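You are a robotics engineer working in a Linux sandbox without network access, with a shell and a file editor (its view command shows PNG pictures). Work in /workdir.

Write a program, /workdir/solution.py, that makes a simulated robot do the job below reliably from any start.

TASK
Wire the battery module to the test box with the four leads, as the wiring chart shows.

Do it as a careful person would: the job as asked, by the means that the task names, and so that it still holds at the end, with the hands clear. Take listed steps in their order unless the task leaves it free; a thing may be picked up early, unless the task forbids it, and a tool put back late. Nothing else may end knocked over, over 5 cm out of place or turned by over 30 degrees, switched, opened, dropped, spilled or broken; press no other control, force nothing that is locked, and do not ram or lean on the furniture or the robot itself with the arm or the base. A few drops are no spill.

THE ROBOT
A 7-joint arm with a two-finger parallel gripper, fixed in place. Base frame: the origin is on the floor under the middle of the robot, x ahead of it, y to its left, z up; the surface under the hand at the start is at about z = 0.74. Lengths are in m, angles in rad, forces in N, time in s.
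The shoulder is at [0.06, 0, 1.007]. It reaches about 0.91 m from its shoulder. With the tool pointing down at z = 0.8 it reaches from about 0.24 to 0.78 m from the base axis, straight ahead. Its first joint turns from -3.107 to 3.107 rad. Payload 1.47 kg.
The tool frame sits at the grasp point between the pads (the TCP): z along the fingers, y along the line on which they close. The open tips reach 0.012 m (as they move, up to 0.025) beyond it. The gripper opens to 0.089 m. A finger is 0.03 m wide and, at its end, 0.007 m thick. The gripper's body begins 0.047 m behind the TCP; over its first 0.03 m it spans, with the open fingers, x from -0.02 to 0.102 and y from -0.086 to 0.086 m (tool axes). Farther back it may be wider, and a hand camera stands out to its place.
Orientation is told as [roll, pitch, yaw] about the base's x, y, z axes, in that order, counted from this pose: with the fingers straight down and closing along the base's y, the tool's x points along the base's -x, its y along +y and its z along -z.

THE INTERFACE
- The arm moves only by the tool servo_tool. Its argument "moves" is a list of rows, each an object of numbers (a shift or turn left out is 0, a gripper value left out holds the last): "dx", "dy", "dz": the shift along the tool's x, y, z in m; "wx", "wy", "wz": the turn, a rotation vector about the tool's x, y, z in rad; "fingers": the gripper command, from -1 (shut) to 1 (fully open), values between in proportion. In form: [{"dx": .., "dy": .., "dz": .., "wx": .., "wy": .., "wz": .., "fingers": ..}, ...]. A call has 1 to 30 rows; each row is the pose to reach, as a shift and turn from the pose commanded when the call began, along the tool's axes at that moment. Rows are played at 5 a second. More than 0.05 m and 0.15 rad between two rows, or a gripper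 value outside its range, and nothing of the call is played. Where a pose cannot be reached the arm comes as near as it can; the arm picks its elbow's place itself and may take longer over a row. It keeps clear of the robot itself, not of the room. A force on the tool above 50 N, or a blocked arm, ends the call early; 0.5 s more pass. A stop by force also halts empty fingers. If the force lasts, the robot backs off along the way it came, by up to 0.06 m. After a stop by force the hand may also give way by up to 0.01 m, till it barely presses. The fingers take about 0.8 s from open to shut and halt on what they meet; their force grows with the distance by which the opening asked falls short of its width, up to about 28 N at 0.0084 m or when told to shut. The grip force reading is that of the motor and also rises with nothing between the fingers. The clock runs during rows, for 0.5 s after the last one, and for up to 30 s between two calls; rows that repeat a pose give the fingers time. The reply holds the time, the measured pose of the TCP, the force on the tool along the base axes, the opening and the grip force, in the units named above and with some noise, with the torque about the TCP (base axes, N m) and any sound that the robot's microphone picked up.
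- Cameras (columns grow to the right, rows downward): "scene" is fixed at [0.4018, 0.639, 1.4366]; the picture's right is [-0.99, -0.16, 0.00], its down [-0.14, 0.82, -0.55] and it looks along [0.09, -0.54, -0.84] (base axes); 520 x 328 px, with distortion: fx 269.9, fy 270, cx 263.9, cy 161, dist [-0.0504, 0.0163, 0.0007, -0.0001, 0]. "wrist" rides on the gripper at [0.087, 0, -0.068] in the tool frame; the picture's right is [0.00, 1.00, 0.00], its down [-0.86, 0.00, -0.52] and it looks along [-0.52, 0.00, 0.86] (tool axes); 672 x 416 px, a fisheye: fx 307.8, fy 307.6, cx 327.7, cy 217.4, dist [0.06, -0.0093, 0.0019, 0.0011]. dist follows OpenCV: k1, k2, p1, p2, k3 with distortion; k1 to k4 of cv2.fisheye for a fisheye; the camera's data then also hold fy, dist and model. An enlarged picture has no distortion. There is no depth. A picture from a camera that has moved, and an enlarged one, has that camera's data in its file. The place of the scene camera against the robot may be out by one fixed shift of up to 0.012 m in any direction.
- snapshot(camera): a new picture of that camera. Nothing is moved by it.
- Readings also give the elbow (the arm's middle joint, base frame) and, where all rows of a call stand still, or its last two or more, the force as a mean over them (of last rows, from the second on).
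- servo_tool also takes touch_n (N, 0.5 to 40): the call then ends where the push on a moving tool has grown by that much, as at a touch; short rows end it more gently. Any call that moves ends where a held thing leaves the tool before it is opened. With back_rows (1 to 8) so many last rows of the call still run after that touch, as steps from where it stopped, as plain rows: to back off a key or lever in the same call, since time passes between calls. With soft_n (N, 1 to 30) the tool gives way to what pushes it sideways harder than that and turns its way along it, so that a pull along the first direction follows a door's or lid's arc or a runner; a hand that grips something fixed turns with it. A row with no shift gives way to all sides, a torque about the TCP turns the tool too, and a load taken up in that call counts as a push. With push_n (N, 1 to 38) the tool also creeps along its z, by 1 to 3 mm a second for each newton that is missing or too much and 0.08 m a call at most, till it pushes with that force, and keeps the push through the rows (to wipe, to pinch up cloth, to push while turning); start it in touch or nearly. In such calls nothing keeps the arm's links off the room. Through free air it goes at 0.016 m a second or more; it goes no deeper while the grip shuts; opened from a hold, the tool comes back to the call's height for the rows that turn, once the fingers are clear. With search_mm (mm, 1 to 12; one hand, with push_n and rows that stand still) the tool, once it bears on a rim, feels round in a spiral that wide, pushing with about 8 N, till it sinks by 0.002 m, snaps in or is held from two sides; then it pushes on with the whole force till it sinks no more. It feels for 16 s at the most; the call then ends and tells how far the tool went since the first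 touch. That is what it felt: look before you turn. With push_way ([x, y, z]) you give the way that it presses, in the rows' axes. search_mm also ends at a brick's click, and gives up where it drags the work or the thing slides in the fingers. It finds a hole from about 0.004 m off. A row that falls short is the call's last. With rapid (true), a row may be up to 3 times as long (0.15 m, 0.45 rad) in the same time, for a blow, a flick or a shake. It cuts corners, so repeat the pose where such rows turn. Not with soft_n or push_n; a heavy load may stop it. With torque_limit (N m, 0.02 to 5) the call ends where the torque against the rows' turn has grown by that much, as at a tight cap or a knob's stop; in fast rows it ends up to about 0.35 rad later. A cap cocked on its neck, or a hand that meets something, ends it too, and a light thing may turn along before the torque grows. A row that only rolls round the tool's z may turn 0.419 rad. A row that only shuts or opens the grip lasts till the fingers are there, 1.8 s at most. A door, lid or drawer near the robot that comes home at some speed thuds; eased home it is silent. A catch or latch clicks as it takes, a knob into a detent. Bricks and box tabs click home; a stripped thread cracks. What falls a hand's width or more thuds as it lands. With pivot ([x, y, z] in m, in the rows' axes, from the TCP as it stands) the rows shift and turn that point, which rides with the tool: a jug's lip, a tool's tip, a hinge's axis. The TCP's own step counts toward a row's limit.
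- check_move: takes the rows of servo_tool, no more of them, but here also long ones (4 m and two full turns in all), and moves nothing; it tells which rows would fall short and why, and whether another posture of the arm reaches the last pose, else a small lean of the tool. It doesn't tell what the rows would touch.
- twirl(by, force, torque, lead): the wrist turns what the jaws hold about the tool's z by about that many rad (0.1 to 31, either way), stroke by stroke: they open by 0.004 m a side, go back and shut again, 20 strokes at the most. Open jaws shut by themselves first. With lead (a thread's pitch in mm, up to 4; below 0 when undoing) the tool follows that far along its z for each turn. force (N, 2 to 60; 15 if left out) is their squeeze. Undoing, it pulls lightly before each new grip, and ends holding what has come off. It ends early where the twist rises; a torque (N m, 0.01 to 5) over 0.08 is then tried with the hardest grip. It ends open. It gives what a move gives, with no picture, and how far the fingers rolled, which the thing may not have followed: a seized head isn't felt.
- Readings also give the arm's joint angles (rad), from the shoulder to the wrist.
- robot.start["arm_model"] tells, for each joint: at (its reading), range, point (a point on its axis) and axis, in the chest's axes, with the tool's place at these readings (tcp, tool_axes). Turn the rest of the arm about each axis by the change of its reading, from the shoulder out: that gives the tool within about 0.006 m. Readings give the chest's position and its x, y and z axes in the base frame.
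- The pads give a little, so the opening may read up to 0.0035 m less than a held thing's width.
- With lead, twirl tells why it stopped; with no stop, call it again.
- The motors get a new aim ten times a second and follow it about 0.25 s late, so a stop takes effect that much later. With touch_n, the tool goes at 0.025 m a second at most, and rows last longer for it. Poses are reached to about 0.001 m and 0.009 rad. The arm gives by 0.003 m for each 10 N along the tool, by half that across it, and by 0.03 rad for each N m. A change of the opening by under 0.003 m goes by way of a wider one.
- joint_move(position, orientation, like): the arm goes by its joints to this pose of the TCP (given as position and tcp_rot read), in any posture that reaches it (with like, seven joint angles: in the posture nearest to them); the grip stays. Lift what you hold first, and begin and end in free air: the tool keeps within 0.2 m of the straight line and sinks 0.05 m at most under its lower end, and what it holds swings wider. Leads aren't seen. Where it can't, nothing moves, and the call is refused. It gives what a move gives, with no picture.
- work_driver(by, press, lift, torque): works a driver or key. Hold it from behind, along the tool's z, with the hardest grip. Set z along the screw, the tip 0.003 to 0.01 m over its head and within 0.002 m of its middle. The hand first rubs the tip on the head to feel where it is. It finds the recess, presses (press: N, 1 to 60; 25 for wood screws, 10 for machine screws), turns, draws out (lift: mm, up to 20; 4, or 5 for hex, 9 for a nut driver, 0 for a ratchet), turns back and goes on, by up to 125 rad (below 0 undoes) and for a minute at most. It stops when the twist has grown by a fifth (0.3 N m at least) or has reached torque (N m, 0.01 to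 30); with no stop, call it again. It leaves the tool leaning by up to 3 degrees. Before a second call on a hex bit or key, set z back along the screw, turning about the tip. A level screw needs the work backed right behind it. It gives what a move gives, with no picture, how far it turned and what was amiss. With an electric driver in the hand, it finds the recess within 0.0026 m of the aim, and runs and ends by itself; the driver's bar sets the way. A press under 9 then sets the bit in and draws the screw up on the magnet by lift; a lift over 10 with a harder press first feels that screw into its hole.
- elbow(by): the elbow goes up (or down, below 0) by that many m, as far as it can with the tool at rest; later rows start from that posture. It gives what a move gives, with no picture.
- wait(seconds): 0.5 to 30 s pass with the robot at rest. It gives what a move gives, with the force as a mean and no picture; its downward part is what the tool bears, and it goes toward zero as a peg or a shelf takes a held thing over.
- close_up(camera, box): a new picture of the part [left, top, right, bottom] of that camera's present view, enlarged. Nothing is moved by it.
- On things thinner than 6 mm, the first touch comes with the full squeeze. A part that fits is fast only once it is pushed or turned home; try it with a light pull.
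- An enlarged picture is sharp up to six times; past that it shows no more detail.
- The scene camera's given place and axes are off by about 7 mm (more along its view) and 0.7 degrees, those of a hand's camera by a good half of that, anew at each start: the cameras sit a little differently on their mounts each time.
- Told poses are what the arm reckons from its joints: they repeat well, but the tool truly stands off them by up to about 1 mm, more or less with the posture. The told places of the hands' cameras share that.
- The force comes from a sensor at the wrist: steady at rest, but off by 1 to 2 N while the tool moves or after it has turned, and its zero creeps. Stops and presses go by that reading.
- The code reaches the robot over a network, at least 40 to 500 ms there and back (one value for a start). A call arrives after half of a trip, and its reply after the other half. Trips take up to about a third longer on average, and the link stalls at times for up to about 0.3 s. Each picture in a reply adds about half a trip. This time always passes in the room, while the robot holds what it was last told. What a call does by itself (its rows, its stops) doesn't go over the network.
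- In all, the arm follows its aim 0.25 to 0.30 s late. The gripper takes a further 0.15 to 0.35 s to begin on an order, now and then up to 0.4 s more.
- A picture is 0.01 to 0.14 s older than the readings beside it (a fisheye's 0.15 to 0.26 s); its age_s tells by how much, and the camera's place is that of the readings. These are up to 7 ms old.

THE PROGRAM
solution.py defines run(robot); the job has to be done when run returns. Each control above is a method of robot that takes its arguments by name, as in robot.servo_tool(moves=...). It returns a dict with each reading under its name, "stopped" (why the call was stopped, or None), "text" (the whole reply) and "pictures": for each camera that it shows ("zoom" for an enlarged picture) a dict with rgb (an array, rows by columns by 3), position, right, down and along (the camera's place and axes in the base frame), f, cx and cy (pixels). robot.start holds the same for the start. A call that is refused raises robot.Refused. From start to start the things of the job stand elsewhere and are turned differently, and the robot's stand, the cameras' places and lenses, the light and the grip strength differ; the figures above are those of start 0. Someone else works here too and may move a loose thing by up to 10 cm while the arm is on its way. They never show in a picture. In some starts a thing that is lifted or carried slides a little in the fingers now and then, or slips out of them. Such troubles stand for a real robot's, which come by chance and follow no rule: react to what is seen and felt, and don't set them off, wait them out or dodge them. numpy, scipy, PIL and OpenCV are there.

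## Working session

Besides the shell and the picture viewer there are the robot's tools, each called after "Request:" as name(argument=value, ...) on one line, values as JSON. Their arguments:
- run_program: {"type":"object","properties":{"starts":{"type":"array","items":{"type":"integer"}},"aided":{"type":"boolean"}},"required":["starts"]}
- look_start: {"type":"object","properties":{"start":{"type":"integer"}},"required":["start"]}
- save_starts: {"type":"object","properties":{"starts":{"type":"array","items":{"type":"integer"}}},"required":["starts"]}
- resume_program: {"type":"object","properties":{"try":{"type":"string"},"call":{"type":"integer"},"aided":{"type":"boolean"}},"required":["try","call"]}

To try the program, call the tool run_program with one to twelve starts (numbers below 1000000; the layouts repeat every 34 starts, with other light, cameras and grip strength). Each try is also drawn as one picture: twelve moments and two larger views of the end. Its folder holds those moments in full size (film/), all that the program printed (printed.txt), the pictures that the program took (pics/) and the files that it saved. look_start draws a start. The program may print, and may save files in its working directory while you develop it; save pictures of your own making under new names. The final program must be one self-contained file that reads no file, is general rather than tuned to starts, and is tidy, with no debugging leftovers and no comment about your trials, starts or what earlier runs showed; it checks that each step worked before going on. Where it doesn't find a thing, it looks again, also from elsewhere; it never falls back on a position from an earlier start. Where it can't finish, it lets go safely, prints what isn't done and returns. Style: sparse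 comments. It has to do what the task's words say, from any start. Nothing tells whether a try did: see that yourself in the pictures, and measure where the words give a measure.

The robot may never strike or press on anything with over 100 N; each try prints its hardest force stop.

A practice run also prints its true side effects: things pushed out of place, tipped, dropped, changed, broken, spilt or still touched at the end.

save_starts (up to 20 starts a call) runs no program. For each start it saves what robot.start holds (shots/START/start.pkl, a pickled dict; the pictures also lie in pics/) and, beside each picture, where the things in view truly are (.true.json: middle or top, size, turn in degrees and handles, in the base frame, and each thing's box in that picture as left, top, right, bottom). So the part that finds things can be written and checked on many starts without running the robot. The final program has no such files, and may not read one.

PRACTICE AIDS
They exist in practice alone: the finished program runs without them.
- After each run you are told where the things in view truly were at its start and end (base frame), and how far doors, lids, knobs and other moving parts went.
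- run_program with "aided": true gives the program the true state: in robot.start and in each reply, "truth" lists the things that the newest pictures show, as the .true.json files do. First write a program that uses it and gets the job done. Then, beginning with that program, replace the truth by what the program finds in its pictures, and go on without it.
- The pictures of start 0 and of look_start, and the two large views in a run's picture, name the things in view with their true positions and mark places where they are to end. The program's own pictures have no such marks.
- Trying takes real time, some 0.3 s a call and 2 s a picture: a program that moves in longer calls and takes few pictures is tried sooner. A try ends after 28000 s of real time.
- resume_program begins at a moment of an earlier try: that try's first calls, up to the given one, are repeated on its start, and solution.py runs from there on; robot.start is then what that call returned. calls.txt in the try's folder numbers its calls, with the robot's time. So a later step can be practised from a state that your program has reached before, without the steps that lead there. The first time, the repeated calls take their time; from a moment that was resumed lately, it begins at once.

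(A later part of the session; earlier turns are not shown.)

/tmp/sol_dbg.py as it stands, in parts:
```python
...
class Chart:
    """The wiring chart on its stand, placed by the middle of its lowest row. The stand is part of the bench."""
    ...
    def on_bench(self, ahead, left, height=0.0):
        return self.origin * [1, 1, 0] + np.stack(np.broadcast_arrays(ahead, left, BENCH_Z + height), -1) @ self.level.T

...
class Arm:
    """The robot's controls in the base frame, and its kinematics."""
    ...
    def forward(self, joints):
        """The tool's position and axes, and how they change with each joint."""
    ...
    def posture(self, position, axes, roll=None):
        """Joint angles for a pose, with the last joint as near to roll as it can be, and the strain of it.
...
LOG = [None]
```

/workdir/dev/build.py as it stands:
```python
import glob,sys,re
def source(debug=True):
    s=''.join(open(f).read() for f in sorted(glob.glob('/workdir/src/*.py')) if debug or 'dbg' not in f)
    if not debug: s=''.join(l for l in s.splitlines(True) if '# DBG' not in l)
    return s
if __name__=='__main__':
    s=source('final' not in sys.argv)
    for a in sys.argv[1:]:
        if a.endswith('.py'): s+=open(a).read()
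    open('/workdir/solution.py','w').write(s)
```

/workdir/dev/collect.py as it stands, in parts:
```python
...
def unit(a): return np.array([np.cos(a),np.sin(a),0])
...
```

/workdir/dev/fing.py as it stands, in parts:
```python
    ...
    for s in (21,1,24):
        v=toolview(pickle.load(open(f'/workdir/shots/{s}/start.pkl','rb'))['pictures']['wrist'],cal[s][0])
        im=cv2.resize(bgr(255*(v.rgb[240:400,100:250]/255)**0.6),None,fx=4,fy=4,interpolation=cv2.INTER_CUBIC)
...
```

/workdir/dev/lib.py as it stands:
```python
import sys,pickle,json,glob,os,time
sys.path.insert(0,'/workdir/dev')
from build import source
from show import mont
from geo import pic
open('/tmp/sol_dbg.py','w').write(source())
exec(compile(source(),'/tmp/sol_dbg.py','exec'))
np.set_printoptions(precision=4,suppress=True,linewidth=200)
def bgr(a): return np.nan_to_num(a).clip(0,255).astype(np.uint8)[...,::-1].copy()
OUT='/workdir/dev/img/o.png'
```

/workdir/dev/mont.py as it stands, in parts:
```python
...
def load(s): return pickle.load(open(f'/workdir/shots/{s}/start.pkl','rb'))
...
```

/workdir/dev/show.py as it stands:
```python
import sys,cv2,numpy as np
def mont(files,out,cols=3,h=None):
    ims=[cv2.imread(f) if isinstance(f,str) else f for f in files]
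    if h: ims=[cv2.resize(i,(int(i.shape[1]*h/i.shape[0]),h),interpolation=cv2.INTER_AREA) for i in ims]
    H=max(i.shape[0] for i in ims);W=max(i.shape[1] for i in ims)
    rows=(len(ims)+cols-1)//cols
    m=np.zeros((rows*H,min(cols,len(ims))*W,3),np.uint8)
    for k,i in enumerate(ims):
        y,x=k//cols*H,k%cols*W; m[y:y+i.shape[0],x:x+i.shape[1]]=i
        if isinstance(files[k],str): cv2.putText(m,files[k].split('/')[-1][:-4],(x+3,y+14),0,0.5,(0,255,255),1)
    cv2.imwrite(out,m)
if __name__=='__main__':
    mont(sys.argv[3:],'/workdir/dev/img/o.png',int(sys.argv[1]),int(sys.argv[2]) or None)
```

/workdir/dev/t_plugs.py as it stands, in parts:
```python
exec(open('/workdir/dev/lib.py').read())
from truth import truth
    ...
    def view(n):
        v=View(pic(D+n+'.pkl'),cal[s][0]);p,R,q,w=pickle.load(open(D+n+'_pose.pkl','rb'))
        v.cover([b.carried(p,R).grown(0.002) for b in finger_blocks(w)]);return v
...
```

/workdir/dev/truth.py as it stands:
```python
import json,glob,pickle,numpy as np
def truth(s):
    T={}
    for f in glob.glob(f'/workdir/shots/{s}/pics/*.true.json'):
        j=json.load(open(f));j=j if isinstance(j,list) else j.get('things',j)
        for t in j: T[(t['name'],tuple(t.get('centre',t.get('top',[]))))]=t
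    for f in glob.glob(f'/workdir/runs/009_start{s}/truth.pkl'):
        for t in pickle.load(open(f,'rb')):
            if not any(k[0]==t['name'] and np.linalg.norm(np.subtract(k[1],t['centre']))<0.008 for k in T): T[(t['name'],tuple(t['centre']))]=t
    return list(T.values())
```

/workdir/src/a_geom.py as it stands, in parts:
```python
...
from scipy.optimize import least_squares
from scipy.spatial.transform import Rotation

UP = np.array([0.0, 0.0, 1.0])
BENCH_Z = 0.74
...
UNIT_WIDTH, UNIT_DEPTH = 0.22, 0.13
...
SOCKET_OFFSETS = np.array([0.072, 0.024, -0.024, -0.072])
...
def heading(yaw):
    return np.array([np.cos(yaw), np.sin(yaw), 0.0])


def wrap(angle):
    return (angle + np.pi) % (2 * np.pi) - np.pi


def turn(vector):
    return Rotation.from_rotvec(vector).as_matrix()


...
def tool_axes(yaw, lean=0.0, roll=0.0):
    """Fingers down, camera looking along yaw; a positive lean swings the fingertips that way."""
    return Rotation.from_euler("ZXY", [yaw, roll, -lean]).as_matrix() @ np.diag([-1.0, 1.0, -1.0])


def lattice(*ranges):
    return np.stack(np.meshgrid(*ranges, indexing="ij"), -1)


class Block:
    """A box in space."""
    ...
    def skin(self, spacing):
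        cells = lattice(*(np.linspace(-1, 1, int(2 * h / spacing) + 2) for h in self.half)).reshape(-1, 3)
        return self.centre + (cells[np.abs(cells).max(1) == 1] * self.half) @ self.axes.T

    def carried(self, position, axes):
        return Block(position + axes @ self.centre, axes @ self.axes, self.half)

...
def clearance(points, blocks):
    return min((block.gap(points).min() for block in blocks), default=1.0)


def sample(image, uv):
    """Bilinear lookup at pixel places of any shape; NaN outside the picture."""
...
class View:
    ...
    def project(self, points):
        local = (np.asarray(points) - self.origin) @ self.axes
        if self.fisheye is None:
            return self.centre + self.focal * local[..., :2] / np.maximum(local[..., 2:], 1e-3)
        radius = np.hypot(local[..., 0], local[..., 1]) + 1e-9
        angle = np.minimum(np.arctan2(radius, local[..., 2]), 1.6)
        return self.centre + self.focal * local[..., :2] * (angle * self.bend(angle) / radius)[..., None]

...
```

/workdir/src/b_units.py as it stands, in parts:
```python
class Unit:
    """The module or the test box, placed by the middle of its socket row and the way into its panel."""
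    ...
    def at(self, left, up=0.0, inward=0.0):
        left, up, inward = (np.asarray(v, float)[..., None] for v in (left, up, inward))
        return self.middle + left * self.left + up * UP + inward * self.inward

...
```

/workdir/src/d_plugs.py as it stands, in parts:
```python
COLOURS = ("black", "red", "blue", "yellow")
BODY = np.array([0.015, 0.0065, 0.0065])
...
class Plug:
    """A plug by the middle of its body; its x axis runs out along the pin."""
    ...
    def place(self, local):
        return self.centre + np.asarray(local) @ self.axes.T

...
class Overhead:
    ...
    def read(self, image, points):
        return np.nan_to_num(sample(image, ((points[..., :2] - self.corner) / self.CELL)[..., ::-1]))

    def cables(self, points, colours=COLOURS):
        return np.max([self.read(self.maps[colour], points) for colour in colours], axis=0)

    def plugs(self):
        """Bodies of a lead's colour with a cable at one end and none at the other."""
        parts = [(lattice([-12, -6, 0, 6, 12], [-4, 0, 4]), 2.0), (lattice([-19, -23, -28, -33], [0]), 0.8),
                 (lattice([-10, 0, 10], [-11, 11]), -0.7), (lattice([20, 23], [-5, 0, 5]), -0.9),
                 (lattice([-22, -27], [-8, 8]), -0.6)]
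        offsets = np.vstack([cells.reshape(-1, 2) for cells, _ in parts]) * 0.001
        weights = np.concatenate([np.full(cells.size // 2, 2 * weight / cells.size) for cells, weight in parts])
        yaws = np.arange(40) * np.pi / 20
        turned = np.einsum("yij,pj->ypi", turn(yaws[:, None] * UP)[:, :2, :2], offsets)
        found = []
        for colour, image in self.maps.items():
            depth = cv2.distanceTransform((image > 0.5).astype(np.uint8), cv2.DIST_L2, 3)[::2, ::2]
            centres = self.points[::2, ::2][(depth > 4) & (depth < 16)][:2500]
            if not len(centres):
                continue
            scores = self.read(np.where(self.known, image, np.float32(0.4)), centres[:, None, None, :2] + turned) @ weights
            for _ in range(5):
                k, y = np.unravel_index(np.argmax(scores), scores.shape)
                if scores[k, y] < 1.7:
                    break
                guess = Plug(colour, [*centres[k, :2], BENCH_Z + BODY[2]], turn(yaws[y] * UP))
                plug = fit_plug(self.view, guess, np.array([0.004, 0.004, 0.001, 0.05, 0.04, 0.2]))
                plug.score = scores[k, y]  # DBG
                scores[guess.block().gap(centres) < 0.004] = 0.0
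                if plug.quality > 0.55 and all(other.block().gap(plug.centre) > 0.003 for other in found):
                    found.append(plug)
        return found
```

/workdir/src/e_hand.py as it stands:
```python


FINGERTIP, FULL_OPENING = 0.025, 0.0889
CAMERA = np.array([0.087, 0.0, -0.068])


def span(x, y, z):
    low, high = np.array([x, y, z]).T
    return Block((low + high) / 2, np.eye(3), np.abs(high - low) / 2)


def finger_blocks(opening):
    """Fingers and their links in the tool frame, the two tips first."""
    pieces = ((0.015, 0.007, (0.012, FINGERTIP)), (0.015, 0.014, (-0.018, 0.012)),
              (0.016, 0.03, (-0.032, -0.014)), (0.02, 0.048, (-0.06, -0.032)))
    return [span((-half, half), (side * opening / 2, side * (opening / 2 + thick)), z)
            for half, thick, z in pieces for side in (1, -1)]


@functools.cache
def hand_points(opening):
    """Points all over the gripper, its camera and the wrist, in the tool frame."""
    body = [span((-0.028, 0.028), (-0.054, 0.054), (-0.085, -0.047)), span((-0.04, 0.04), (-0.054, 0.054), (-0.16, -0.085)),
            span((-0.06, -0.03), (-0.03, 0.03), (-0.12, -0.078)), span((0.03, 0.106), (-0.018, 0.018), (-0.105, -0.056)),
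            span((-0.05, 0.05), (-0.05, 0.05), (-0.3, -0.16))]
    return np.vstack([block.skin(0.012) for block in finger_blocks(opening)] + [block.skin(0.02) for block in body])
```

Request:
run_program(starts=[7], aided=true)

```text
start 7: the program ran to its end; ended at 33 s after 8 calls; force stops 0; side effects: none; picture: runs/010_start7/film.png
truly, at the start (base frame, m): red test lead middle [0.407, 0.475, 0.742]; red test plug middle [0.548, 0.417, 0.746], turned -121.0 degrees; red test plug middle [0.526, 0.379, 0.746], turned -121.0 degrees; black test lead middle [0.393, 0.27, 0.742]; black test plug middle [0.54, 0.315, 0.746], turned -81.0 degrees; black test plug middle [0.547, 0.272, 0.746], turned -81.0 degrees; yellow test lead middle [0.43, -0.332, 0.743]; yellow test plug middle [0.589, -0.335, 0.746], turned -100.0 degrees; yellow test plug middle [0.57, -0.353, 0.747], turned -82.0 degrees; blue test lead middle [0.516, -0.415, 0.744]; blue test plug middle [0.661, -0.441, 0.746], turned -104.0 degrees; blue test plug middle [0.657, -0.486, 0.746], turned -113.0 degrees; test box middle [0.57, -0.162, 0.798], turned -89.0 degrees; battery module middle [0.583, 0.106, 0.784], turned -82.0 degrees
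truly, at the end (base frame, m): red test lead middle [0.407, 0.475, 0.742]; red test plug middle [0.548, 0.417, 0.746], turned -121.0 degrees; red test plug middle [0.526, 0.379, 0.746], turned -121.0 degrees; black test lead middle [0.393, 0.27, 0.742]; black test plug middle [0.54, 0.315, 0.746], turned -81.0 degrees; black test plug middle [0.547, 0.272, 0.746], turned -81.0 degrees; yellow test lead middle [0.43, -0.332, 0.743]; yellow test plug middle [0.589, -0.335, 0.746], turned -100.0 degrees; yellow test plug middle [0.57, -0.353, 0.747], turned -82.0 degrees; blue test lead middle [0.516, -0.415, 0.744]; blue test plug middle [0.661, -0.441, 0.746], turned -104.0 degrees; blue test plug middle [0.657, -0.486, 0.746], turned -113.0 degrees; battery module middle [0.583, 0.106, 0.784], turned -82.0 degrees; notepad middle [0.82, 0.39, 0.744], turned -3.0 degrees
ll short: row 3 (row 3: the arm is stretched; short by 0.541 m and 1.326 rad; no clear posture reaches the last pose from here)', 'would fall short': 'row 3 (row 3: the arm is stretched; short by 0.541 m and 1.326 rad; no clear posture reaches the last pose from here)', 'truth': [{'name': 'red test lead', 'centre': [0.407, 0.475, 0.742], 'corners': [[0.306, 0.513, 0.742], [0.504, 0.392, 0.746], [0.527, 0.43, 0.746], [0.325, 0.544, 0.742]], 'top_z': 0.746}, {'name': 'red test plug', 'centre': [0.548, 0.417, 0.746], 'size': [0.013, 0.013, 0.054], 'yaw': -121.0, 'tilt': 90, 'foot_top_z': [0.74, 0.753]}, {'name': 'red test plug', 'centre': [0.526, 0.379, 0.746], 'size': [0.013, 0.013, 0.054], 'yaw': -121.0, 'tilt': 90, 'foot_top_z': [0.74, 0.753]}, {'name': 'black test lead', 'centre': [0.393, 0.27, 0.742], 'corners': [[0.287, 0.277, 0.742], [0.292, 0.234, 0.742], [0.522, 0.268, 0.746], [0.515, 0.311, 0.746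]], 'top_z': 0.746}, {'name': 'black test plug', 'centre': [0.54, 0.315, 0.746], 'size': [0.013, 0.013, 0.054], 'yaw': -81.0, 'tilt': 90, 'foot_top_z': [0.74, 0.753]}, {'name': 'black test plug', 'centre': [0.547, 0.272, 0.746], 'size': [0.013, 0.013, 0.054], 'yaw': -81.0, 'tilt': 90, 'foot_top_z': [0.74, 0.753]}, {'name': 'yellow test lead', 'centre': [0.43, -0.332, 0.743], 'corners': [[0.324, -0.337, 0.742], [0.545, -0.356, 0.746], [0.565, -0.331, 0.746], [0.329, -0.295, 0.742]], 'top_z': 0.747}, {'name': 'yellow test plug', 'centre': [0.589, -0.335, 0.746], 'size': [0.013, 0.013, 0.054], 'yaw': -100.0, 'tilt': 90, 'foot_top_z': [0.74, 0.753]}, {'name': 'yellow test plug', 'centre': [0.57, -0.353, 0.747], 'size': [0.013, 0.013, 0.054], 'yaw': -82.0, 'tilt': 90, 'foot_top_z': [0.74, 0.753]}, {'name': 'blue test lead', 'centre': [0.516, -0.415, 0.744], 'corners': [[0.407, -0.396, 0.749], [0.634, -0.477, 0.746], [0.637, -0.435, 0.746], [0.419, -0.36, 0.746]], 'top_z': 0.749}, {'name': 'blue test plug', 'centre': [0.661, -0.441, 0.746], 'size': [0.013, 0.013, 0.054], 'yaw': -104.0, 'tilt': 90, 'foot_top_z': [0.74, 0.753]}, {'name': 'blue test plug', 'centre': [0.657, -0.486, 0.746], 'size': [0.013, 0.013, 0.054], 'yaw': -113.0, 'tilt': 90, 'foot_top_z': [0.74, 0.753]}, {'name': 'battery module', 'centre': [0.583, 0.106, 0.784], 'size': [0.22, 0.13, 0.088], 'yaw': -82.0, 'tilt': 0, 'foot_top_z': [0.74, 0.828]}, {'name': 'notepad', 'centre': [0.82, 0.39, 0.744], 'size': [0.21, 0.297, 0.008], 'yaw': -3.0, 'tilt': 0, 'foot_top_z': [0.74, 0.748]}], 'pictures': {}}
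```

```bash
cd /workdir && cut -c1-420 runs/010_start7/printed.txt
```

```text
  . 0 [0.4231 -0.1659 1.056] [0.0, 0.0, 0.002] F [0.0, 0.0, 0.0] w 0.0889 q [0.227 0.063 1.349 2.653]   
want [0.3469 -1.417 0. 2.8557 -0.3951 0.9967 -2.5809]
  . 6.7 [0.3301 0.03 1.0995] [0.002, -0.799, -0.119] F [-0.1, 0.5, 0.2] w 0.0889 q [-0.021 -0.433 1.011 -2.552]   
[0.384 -1.417 -0.021 2.854 -0.433 1.011 -2.552] 7.704
want [0.2212 -1.2407 0. 3.0008 -0.2038 0.9163 -2.7141]
  . 7.8 [0.3295 0.0301 0.9793] [-0.002, -0.501, -0.119] F [-0.1, 0.2, 0.3] w 0.0889 q [-0.019 -0.234 0.922 -2.69]   
[0.244 -1.244 -0.019 3.002 -0.234 0.922 -2.69] 2.12
want [0.2694 -0.3399 0. 2.3858 -0.049 0.9517 -2.8465]
  . 9.7 [0.4505 0.101 0.9795] [-0.005, -0.148, 0.002] F [-0.1, 0.1, 0.4] w 0.0889 q [-0.009 -0.058 0.955 -2.84]   
[0.283 -0.337 -0.009 2.382 -0.058 0.955 -2.84] 2.178
want [-0.5064 -0.2069 0. 2.2604 0.0886 0.9584 2.5892]
  . 16.7 [0.4505 -0.2001 0.9803] [0.003, -0.15, 0.0] F [0.1, 0.3, 0.0] w 0.0889 q [0.024 0.099 0.962 2.581]   
[-0.532 -0.206 0.024 2.257 0.099 0.962 2.581] 7.629
want [0.8333 -0.6282 -0.9472 2.355 -0.5598 1.0887 -2.95]
  . 23.8 [0.4503 -0.0998 0.9803] [0.002, -0.152, 0.0] F [0.0, 0.4, 0.3] w 0.0889 q [-0.949 -0.562 1.091 -2.946]   
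[0.838 -0.632 -0.949 2.354 -0.562 1.091 -2.946] 6.955
want [-0.6946 0.3287 0. 1.4091 -0.1193 1.3093 0.9026]
  . 29.1 [0.4998 -0.4006 1.0499] [-0.002, 0.148, 1.569] F [-0.4, 0.0, -0.1] w 0.0889 q [-0.031 -0.106 1.307 0.895]   
[-0.67 0.328 -0.031 1.408 -0.106 1.307 0.895] 5.59
want [0.6935 0.3282 0. 1.4099 0.1193 1.3091 -0.9034]
  . 32.8 [0.5011 0.3993 1.0502] [0.002, 0.148, -1.575] F [0.0, 0.1, -0.2] w 0.0889 q [0.023 0.108 1.311 -0.894]   
[0.674 0.328 0.023 1.407 0.108 1.311 -0.894] 4.111
time_s: 32.8
position: [0.5011, 0.3993, 1.0502]
tcp_rot: [0.002, 0.148, -1.575]
force: [0.0, 0.1, -0.2]
wrist_torque: [-0.02, 0.0, 0.0]
opening: 0.0889
grasp_force: 0.1
joint angles: [0.674, 0.328, 0.023, 1.407, 0.108, 1.311, -0.894]
elbow: [0.1719, 0.0909, 1.2669]
chest position: [-0.0, 0.0001, 1.0071]
chest axes: [[1.0, 0.0, 0.0], [0.0, 1.0, 0.0], [0.0, 0.0, 1.0]]
{'stopped': None, 'text': 'would fall short: row 3 (row 3: the arm is stretched; short by 0.541 m and 1.326 rad; no clear posture reaches the last pose from here)', 'would fall short': 'row 3 (row 3: the arm is stretched; short by 0.541 m and 1.326 rad; no clear posture reaches the last pose from here)', 'truth': [{'name': 'red test lead', 'centre': [0.407, 0.475, 0.742], 'corners': [[0.306, 0.513, 0.742], [0.504, 0.
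```

```bash
cd /workdir && cat >> src/b_units.py <<'E'


def find_hole(view, unit, index):
    """A socket's hole on the panel's plane, seen from close by, or None."""
    grid = lattice(np.arange(-0.012, 0.012, 0.0002), np.arange(-0.012, 0.012, 0.0002))
    points = unit.at(SOCKET_OFFSETS[index] + grid[..., 0], grid[..., 1])
    shade = cv2.GaussianBlur(np.nan_to_num(sample(view.log, view.project(points))), (0, 0), 1.5)
    radius = np.linalg.norm(lattice(np.arange(-20, 21), np.arange(-20, 21)), axis=-1) * 0.0002
    ring, core = (radius > 0.003) & (radius < 0.004), radius < 0.0013
    contrast = (cv2.erode(shade, ring.astype(np.uint8)) - cv2.filter2D(shade, -1, core / core.sum()))[20:-20, 20:-20]
    row, col = np.unravel_index(np.argmax(contrast), contrast.shape)
    if contrast[row, col] < 0.25:
        return None
    around = shade[row:row + 41, col:col + 41]
    dark = (around < (np.median(around[ring]) + around[core].mean()) / 2) & (radius < 0.0035)
    return points[row:row + 41, col:col + 41][dark].mean(0)


LABEL_BAND = lattice(np.arange(-0.096, 0.097, 0.003), np.arange(0.011, 0.037, 0.004)).reshape(-1, 2)


def label_band(view, unit, poses):
    """The lettering over the sockets, blurred, as it shows for each shift (inward, left) and turn of the unit."""
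    blur = 0.0017 * view.focal[0] / np.linalg.norm(unit.middle - view.origin)
    image = np.where(view.free > 0, cv2.GaussianBlur(view.rgb.mean(2), (0, 0), blur), np.float32(np.nan))
    left, turned = LABEL_BAND[:, 0], poses[:, 2:]
    return sample(image, view.project(unit.at(poses[:, 1:2] + left * np.cos(turned), LABEL_BAND[:, 1],
                                              poses[:, :1] - left * np.sin(turned))))


def match_panel(view, unit, searches):
    """The shift and turn at which the unit's lettering fits best, and how well."""
    best = np.zeros(3)
    for far, step, angle, angle_step in searches:
        steps = np.arange(-far, far + 1e-6, step)
        poses = best + lattice(steps, steps, np.arange(-angle, angle + 1e-6, angle_step)).reshape(-1, 3)
        scores = []
        for part in np.array_split(poses, len(poses) // 4000 + 1):
            seen = label_band(view, unit, part)
            valid = ~np.isnan(seen + unit.face)
            count = valid.sum(1, keepdims=True) + 1e-9
            a, b = (np.where(valid, v - np.where(valid, v, 0).sum(1, keepdims=True) / count, 0) for v in (seen, unit.face))
            scores.append((a * b).sum(1) / np.sqrt((a * a).sum(1) * (b * b).sum(1) + 1.0) * (valid.mean(1) > 0.35))
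        scores = np.concatenate(scores)
        best = poses[np.argmax(scores)]
    return best, scores.max()
E
cat > src/g_plan.py <<'E'


HOVER, LOOK = 0.14, 0.07
RELEASE = 0.026
SIDE_FACE = lattice(np.arange(-0.014, 0.015, 0.002), [0.0], np.arange(-0.005, 0.006, 0.002)).reshape(-1, 3)


def hand_clearance(position, axes, opening, blocks):
    return clearance(position + hand_points(opening) @ axes.T, blocks)


def pad_cover(held):
    """The share of a held plug's side that lies between the pads."""
    points = held.place(SIDE_FACE)
    return np.mean((np.abs(points[:, 0]) < 0.015) & (points[:, 2] < FINGERTIP))


def tool_pose(held, centre, yaw):
    """Where the tool must be for the held plug to lie level at this place."""
    axes = turn(yaw * UP) @ held.axes.T
    return centre - axes @ held.centre, axes


def seat_pose(held, unit, index, short=0.0):
    return tool_pose(held, unit.at(SOCKET_OFFSETS[index], 0.0, -BODY[0] - short), unit.yaw)


class Grasp:
    """A way to take a plug that lies on the bench, with the fingertips just above the bench."""

    def __init__(self, plug, flip, lean, roll, back, opening, aside):
        self.plug, self.opening, self.style = plug, opening, (flip, lean, roll)
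        self.axes = tool_axes(plug.yaw + flip, lean, roll)
        point = plug.centre + turn(plug.yaw * UP) @ [-back, aside, 0.0]
        rise = np.cross(heading(plug.yaw), self.axes[:, 1])
        height = BENCH_Z + 0.001 + np.abs(self.axes[2, :2]) @ [0.015, opening / 2 + 0.007]
        self.position = point + rise * (height - point[2]) / rise[2] - FINGERTIP * self.axes[:, 2]
        self.held = Plug(plug.colour, (plug.centre - self.position) @ self.axes * [1, 0, 1], tool_axes(0.0, lean).T @ turn(flip * UP))
        self.cost, self.joints, self.direct = np.inf, None, False
        self.args = flip, lean, roll, back, opening, aside  # DBG

    def short_of(self, distance):
        return self.position - distance * self.axes[:, 2]


def grasp_styles():
    """All the ways to hold a plug, the handiest first."""
    styles = []
    for flip, lean, roll, back, (opening, aside) in itertools.product(
            (0.0, np.pi), (0.15, 0.05, 0.26, 0.37, 0.5, 0.65, -0.1, -0.25, -0.4, -0.55), (0.0, 0.15, -0.15, 0.3, -0.3, 0.42, -0.42),
            (0.008, 0.004, 0.012, -0.002), ((0.024, 0.0), (0.02, 0.002), (0.02, -0.002), (0.017, 0.0))):
        cost = (abs(lean + 0.15 if flip else lean - 0.15) + 1.5 * abs(roll) + 25 * abs(back - 0.008) + 35 * (0.024 - opening)
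                + 1.0 * bool(flip))
        styles.append((cost, (flip, lean, roll, back, opening, aside)))
    return sorted(styles)


class Planner:
    """Chooses grasps and ways that keep the hand clear of the units and the chart."""

    STYLES = grasp_styles()

    def __init__(self, arm):
        self.arm, self.units, self.chart = arm, {}, None

    def blocks(self):
        return [unit.block() for unit in self.units.values()] + (self.chart.blocks() if self.chart else [])

    def seat_strain(self, held, unit, index, roll):
        """The arm's strain in plugging in a plug held this way; None if it can't be done."""
        position, axes = seat_pose(held, unit, index)
        lean = axes[:, 2] @ unit.inward
        if axes[:, 0] @ unit.inward > 0 or not -0.02 < lean < 0.42 or pad_cover(held) < 0.25:
            return None
        if hand_clearance(position, axes, RELEASE, self.blocks()) < 0.001:
            return None
        postures = [self.arm.posture(place, axes, roll) for place in (position, position - 0.085 * unit.inward + 0.04 * UP)]
        return None if None in postures else max(strain for _, strain in postures)

    def grasp(self, plug, unit, index, others, overhead=None, direct_only=False):
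        """The best grasp; it is direct if the plug can be plugged in without being laid down and taken anew."""
        blocks, best, postures = self.blocks(), None, {}
        nearby = [block for other in others if other is not plug and np.linalg.norm(other.centre - plug.centre) < 0.08
                  for block in (other.block(), Block(other.place([0.002, 0, 0]), other.axes, [0.027, 0.0025, 0.0025]))]
        for cost, style in self.STYLES:
            if cost > (best.cost if best else 0.9 if direct_only else 2.6):
                break
            if postures.get(style[:3]) == []:
                continue
            grasp = Grasp(plug, *style)
            cover, tips = pad_cover(grasp.held), grasp.position + tip_points(grasp.opening) @ grasp.axes.T
            if cover < 0.3 or clearance(tips, nearby) < 0.0005:
                continue
            room = hand_clearance(grasp.position, grasp.axes, grasp.opening, blocks)
            if room < 0.004 or any(hand_clearance(grasp.short_of(d), grasp.axes, grasp.opening, blocks) < 0.004 + 0.08 * d
                                   for d in (0.035, LOOK, HOVER)):
                continue
            if grasp.style not in postures:
                pairs = [(self.arm.posture(grasp.short_of(HOVER), grasp.axes, roll), self.arm.posture(grasp.position, grasp.axes, roll))
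                         for roll in (2.0, -2.0)]
                postures[grasp.style] = [(high[0], low[0][6], max(high[1], low[1])) for high, low in pairs if high and low]
            cost += 60 * max(0.012 - room, 0) + 100 * max(0.003 - clearance(tips, nearby), 0) + max(0.5 - cover, 0)
            cost += overhead.in_the_way(grasp) if overhead else 0.0
            for joints, roll, strain in postures[grasp.style]:
                seating = self.seat_strain(grasp.held, unit, index, roll)
                total = cost + 0.8 * strain + (1.0 * (not style[0]) if seating is None else 0.8 * seating)
                if total < grasp.cost and not (direct_only and seating is None):
                    grasp.cost, grasp.joints, grasp.direct = total, joints, seating is not None
            if grasp.cost < (best.cost if best else np.inf):
                best = grasp
        return best

    def free_spot(self, held, unit, index, others, overhead):
        """A place and a heading at which to lay the held plug down, so that it can be taken well."""
        here, blocks = held.carried(self.arm.position, self.arm.axes), self.blocks()
        grid = lattice(np.arange(-0.36, -0.1, 0.03), np.arange(-0.51, 0.52, 0.03)).reshape(-1, 2)
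        options = []
        for spot in self.chart.on_bench(grid[:, 0], grid[:, 1], BODY[2]):
            room = clearance(spot, blocks)
            if room > 0.075 and 0.42 < np.linalg.norm(spot[:2]) < 0.72 and all(np.linalg.norm(o.centre - spot) > 0.05 for o in others):
                around = spot + lattice(np.arange(-0.03, 0.031, 0.002), np.arange(-0.03, 0.031, 0.002), [0.0])
                clutter = overhead.cables(around, [c for c in COLOURS if c != held.colour]).mean() if overhead else 0.0
                options += [(np.linalg.norm(spot - here.centre) + 2 * clutter + max(0.11 - room, 0) + 0.05 * abs(wrap(yaw - here.yaw)),
                             spot, yaw) for yaw in np.arctan2(spot[1], spot[0]) + np.array([-0.6, -0.3, 0.0, 0.3, 0.6])]
        for _, spot, yaw in sorted(options, key=lambda option: option[0])[:150]:
            position, axes = tool_pose(held, spot, yaw)
            if hand_clearance(position, axes, RELEASE, blocks) > 0.02 and all(
                    self.arm.posture(position + up * UP, axes, self.arm.joints[6]) for up in (0.0, 0.12)):
                grasp = self.grasp(Plug(held.colour, spot, turn(yaw * UP)), unit, index, others, direct_only=True)
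                if grasp and grasp.cost < 0.55:
                    return spot, yaw
        return None

    def way_round(self, start, goal):
        """Corner points of the shortest way over the bench that passes in front of the units, not over them."""
        module, box, wide = self.units["module"], self.units["box"], UNIT_WIDTH / 2 + 0.06
        points = np.vstack([start, goal, module.at([wide, wide, -wide], 0.0, [UNIT_DEPTH + 0.05, -0.09, -0.09]),
                            box.at([wide, -wide, -wide], 0.0, [-0.09, -0.09, UNIT_DEPTH + 0.05])])
        points[:, 2] = BENCH_Z + 0.04
        blocks = [module.block(), box.block(), Block((module.block().centre + box.block().centre) / 2, np.eye(3), [0.04, 0.1, 0.05])]
        lengths = np.linalg.norm(points[:, None] - points, axis=-1) + 1e-6
        for a, b in itertools.combinations(range(len(points)), 2):
            needed = min(0.05, clearance(points[[a, b]], blocks) - 0.004)
            lengths[a, b] = lengths[b, a] = lengths[a, b] + 50 * max(needed - clearance(np.linspace(points[a], points[b], 30), blocks), 0)
        before, way = shortest_path(lengths, indices=0, return_predecessors=True)[1], [1]
        while way[0]:
            way.insert(0, before[way[0]])
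        return points[way]

    def is_open(self, joints, target):
        """Whether the hand stays clear while the joints go straight to the target."""
        blocks = self.blocks() + [Block([0.7, 0.0, BENCH_Z], np.eye(3), [0.6, 0.9, 0.07])]
        count = int(np.abs(target - joints).max() / 0.12) + 3
        room = [hand_clearance(*self.arm.forward(q)[:2], RELEASE, blocks) for q in np.linspace(joints, target, count)]
        return min(room) > min(0.03, room[0] - 0.003, room[-1] - 0.003)
E
cat >> src/e_hand.py <<'E'


@functools.cache
def tip_points(opening):
    return np.vstack([block.skin(0.003) for block in finger_blocks(opening)[:2]])
E
python3 - <<'E'
s=open('/workdir/src/a_geom.py').read()
s=s.replace("from scipy.spatial","from scipy.sparse.csgraph import shortest_path\nfrom scipy.spatial")
open('/workdir/src/a_geom.py','w').write(s)
s=open('/workdir/src/d_plugs.py').read()
s=s.replace('''    def plugs(self):''','''    def in_the_way(self, grasp):
        """A cost for cables under the fingertips, between the pads or across the plug."""
        def crossed(along, across, colours):
            points = lattice(np.arange(-along, along, 0.001), np.arange(*across, 0.001), [0.0]) * np.array([1, 1, 0])
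            return self.cables(centre + np.stack([points, points * [1, -1, 1]]) @ level.T, colours).sum() * 1e-6

        level, half = turn(grasp.plug.yaw * UP), grasp.opening / 2
        centre = grasp.position + FINGERTIP * grasp.axes[:, 2]
        foreign = [colour for colour in COLOURS if colour != grasp.plug.colour]
        return min(1e4 * crossed(0.015, (0.0, half), foreign), 0.8) + min(3e3 * crossed(0.015, (half, half + 0.007), foreign), 0.25)

    def plugs(self):''')
open('/workdir/src/d_plugs.py','w').write(s)
E
cat > dev/t_plan.py <<'E'
exec(open('/workdir/dev/lib.py').read())
from truth import truth
import io
LOG[0]=io.StringIO()
W={('black','module'):3,('red','module'):1,('blue','module'):2,('yellow','module'):0,('black','box'):1,('red','box'):0,('blue','box'):3,('yellow','box'):2}
for s in range(34):
    class R: start=pickle.load(open(f'/workdir/shots/{s}/start.pkl','rb'))
    T=truth(s);P=Planner(Arm(R))
    for t in T:
        if t['name'] in('test box','battery module'):
            y=np.radians(t['yaw']+90);k=t['name'].split()[1];c=np.array(t['centre'])-0.065*heading(y);c[2]=0.785
            P.units[k]=Unit(k,c,y)
    if len(P.units)<2: continue
    m=np.mean([u.block().centre for u in P.units.values()],0);P.chart=Chart(m[0]+0.2,m[1],0)
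    L=[Plug(t['name'].split()[0],np.array(t['centre'])-0.002*heading(np.radians(t['yaw']+90)),turn(np.radians(t['yaw']+90)*UP)) for t in T if 'plug' in t['name']]
    L.sort(key=lambda p:COLOURS.index(p.colour));out=[];t0=time.time()
    for p in L:
        o=[]
        for k in (('module','box') if p.centre[1]>0 else ('box','module')):
            g=P.grasp(p,P.units[k],W[p.colour,k],L)
            o.append('X' if g is None else f"{g.cost:.1f}"+('' if g.direct else 'R'+('f' if g.style[0] else '')))
        out.append(p.colour[:3]+':'+'/'.join(o))
    print(s,' '.join(out),f'{time.time()-t0:.0f}s')
E
python3 dev/t_plan.py
```

```text
1 bla:1.2Rf/1.2Rf bla:1.8Rf/1.8Rf red:0.0/0.2 red:0.0/0.2 blu:0.0/0.2 blu:0.2/0.4 yel:0.1/0.6 yel:0.2/0.8 8s
2 bla:1.2Rf/1.2Rf bla:1.3Rf/1.3Rf red:0.0/0.0 red:0.0/0.0 blu:1.5R/1.5R blu:X/X yel:0.5/1.0R yel:0.5/1.0R 17s
5 bla:0.6/0.6 red:0.1/0.2 red:0.1/0.2 blu:0.2/0.3 blu:0.2/0.3 yel:0.0/0.4 yel:0.0/0.4 5s
7 bla:0.3/0.8 bla:0.8/1.6R red:0.0/0.5 red:0.0/0.5 blu:0.0/0.2 blu:0.0/0.2 yel:X/X yel:0.4/0.8 8s
8 bla:0.9/0.3 bla:2.8R/2.8R red:0.2/0.3 red:0.1/0.3 blu:0.8/0.8 blu:2.3R/2.3R yel:X/X yel:0.2/0.2 22s
9 bla:0.0/1.0R bla:0.5/1.5R red:0.4/1.4Rf red:0.0/1.0R blu:0.2/0.5 blu:0.2/1.2Rf yel:0.2/1.2R 14s
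14 bla:0.0/0.1 bla:0.4/0.5 red:X/X red:1.9Rf/1.9Rf blu:1.7R/1.7R blu:1.9R/1.9R yel:0.1/1.0R yel:0.1/1.0R 32s
15 bla:0.2/0.0 red:0.8/0.8 red:0.4/0.4 blu:0.2/0.3 blu:0.2/0.3 yel:1.8R/1.8R yel:1.5R/1.5R 10s
16 bla:0.6/0.1 bla:0.6/0.1 red:0.5/0.2 red:0.2/0.0 blu:0.0/0.0 blu:0.0/0.0 yel:X/X yel:0.1/0.3 7s
20 bla:0.1/0.1 bla:1.1Rf/1.1Rf red:0.2/0.2 red:0.2/0.2 blu:2.3R/2.3R blu:X/X yel:1.9R/1.9R 26s
21 bla:X/X bla:1.7Rf/1.2 red:0.6/0.3 red:0.6/0.3 blu:X/X blu:0.5/0.5 yel:X/X yel:X/X 26s
22 bla:0.1/0.2 bla:1.1/1.1 red:0.5/0.2 red:0.5/0.2 blu:0.0/0.0 blu:0.0/0.0 yel:X/X yel:X/X 14s
24 bla:0.4/0.3 bla:X/X red:0.1/0.2 red:0.3/0.3 blu:0.0/0.3 blu:0.0/0.3 yel:X/X yel:X/X 17s
26 bla:0.4/0.0 bla:1.0/0.7 red:2.0R/2.0R red:0.5/0.4 blu:0.2/0.3 blu:0.2/0.2 yel:1.2/1.0 14s
28 bla:0.3/0.4 red:0.0/0.3 red:0.0/0.3 blu:0.0/0.2 blu:0.0/0.2 yel:X/X yel:0.0/0.4 5s
29 bla:1.0R/0.3 bla:0.7/0.3 red:1.0R/0.3 red:1.0R/0.3 blu:0.0/0.0 blu:0.0/0.0 yel:X/X yel:0.4/0.4 13s
30 bla:1.0R/1.0R bla:2.5R/2.5R red:0.3/1.0R red:0.3/1.0R blu:1.8Rf/1.8Rf blu:1.9R/1.9R yel:0.9/1.0 yel:0.0/0.1 26s
32 bla:0.0/1.0R bla:0.9/1.9Rf red:X/X red:1.8Rf/1.8Rf blu:1.8Rf/1.8Rf blu:1.8Rf/1.8Rf 33s
33 bla:1.1Rf/1.1Rf bla:1.9Rf/1.9Rf red:0.3/0.2 red:0.1/0.0 blu:0.1/0.1 blu:0.1/0.1 yel:0.5/0.6 yel:0.8/1.5R 12s
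```

```bash
cd /workdir && cat > dev/t_lay.py <<'E'
exec(open('/workdir/dev/lib.py').read())
from truth import truth
COL={'black':(0,0,0),'red':(0,0,220),'blue':(220,80,0),'yellow':(0,190,220)}
ims=[]
for s in map(int,sys.argv[1:]):
    T=truth(s);im=np.full((340,620,3),235,np.uint8)
    px=lambda p:np.round(np.stack([(0.58-np.asarray(p)[...,1])*500,(0.93-np.asarray(p)[...,0])*500],-1)*4).astype(np.int32)
    for r in (0.6,0.7,0.8,0.9): cv2.polylines(im,[px(r*np.c_[np.cos(np.linspace(-1.2,1.2,50)),np.sin(np.linspace(-1.2,1.2,50))])],False,(200,200,200),1,cv2.LINE_AA,2)
    for t in T:
        c=np.array(t['centre'])
        if 'lead' in t['name']:
            k=np.array(t['corners']);cv2.polylines(im,[px(k)],True,COL[t['name'].split()[0]],1,cv2.LINE_AA,2);continue
        y=np.radians(t['yaw']+90);R=turn(y*UP)
        if 'plug' in t['name']:
            cv2.fillPoly(im,[px(c+np.array([[13,6.5,0],[13,0,0],[27,0,0],[13,-1,0],[13,-6.5,0],[-17,-6.5,0],[-27,0,0],[-17,6.5,0]])*.001@R.T)],COL[t['name'].split()[0]],cv2.LINE_AA,2)
        elif t['name']!='notepad': cv2.fillPoly(im,[px(c+np.array([[65,110,0],[65,-110,0],[-65,-110,0],[-65,110,0]])*.001@R.T)],(130,130,130),cv2.LINE_AA,2)
    cv2.putText(im,str(s),(5,20),0,0.7,(0,0,0),2);ims.append(im)
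mont(ims,OUT,3)
E
python3 dev/t_lay.py 2 7 8 14 16 20 21 22 24 28 29 32
```

```text
(no output)
```

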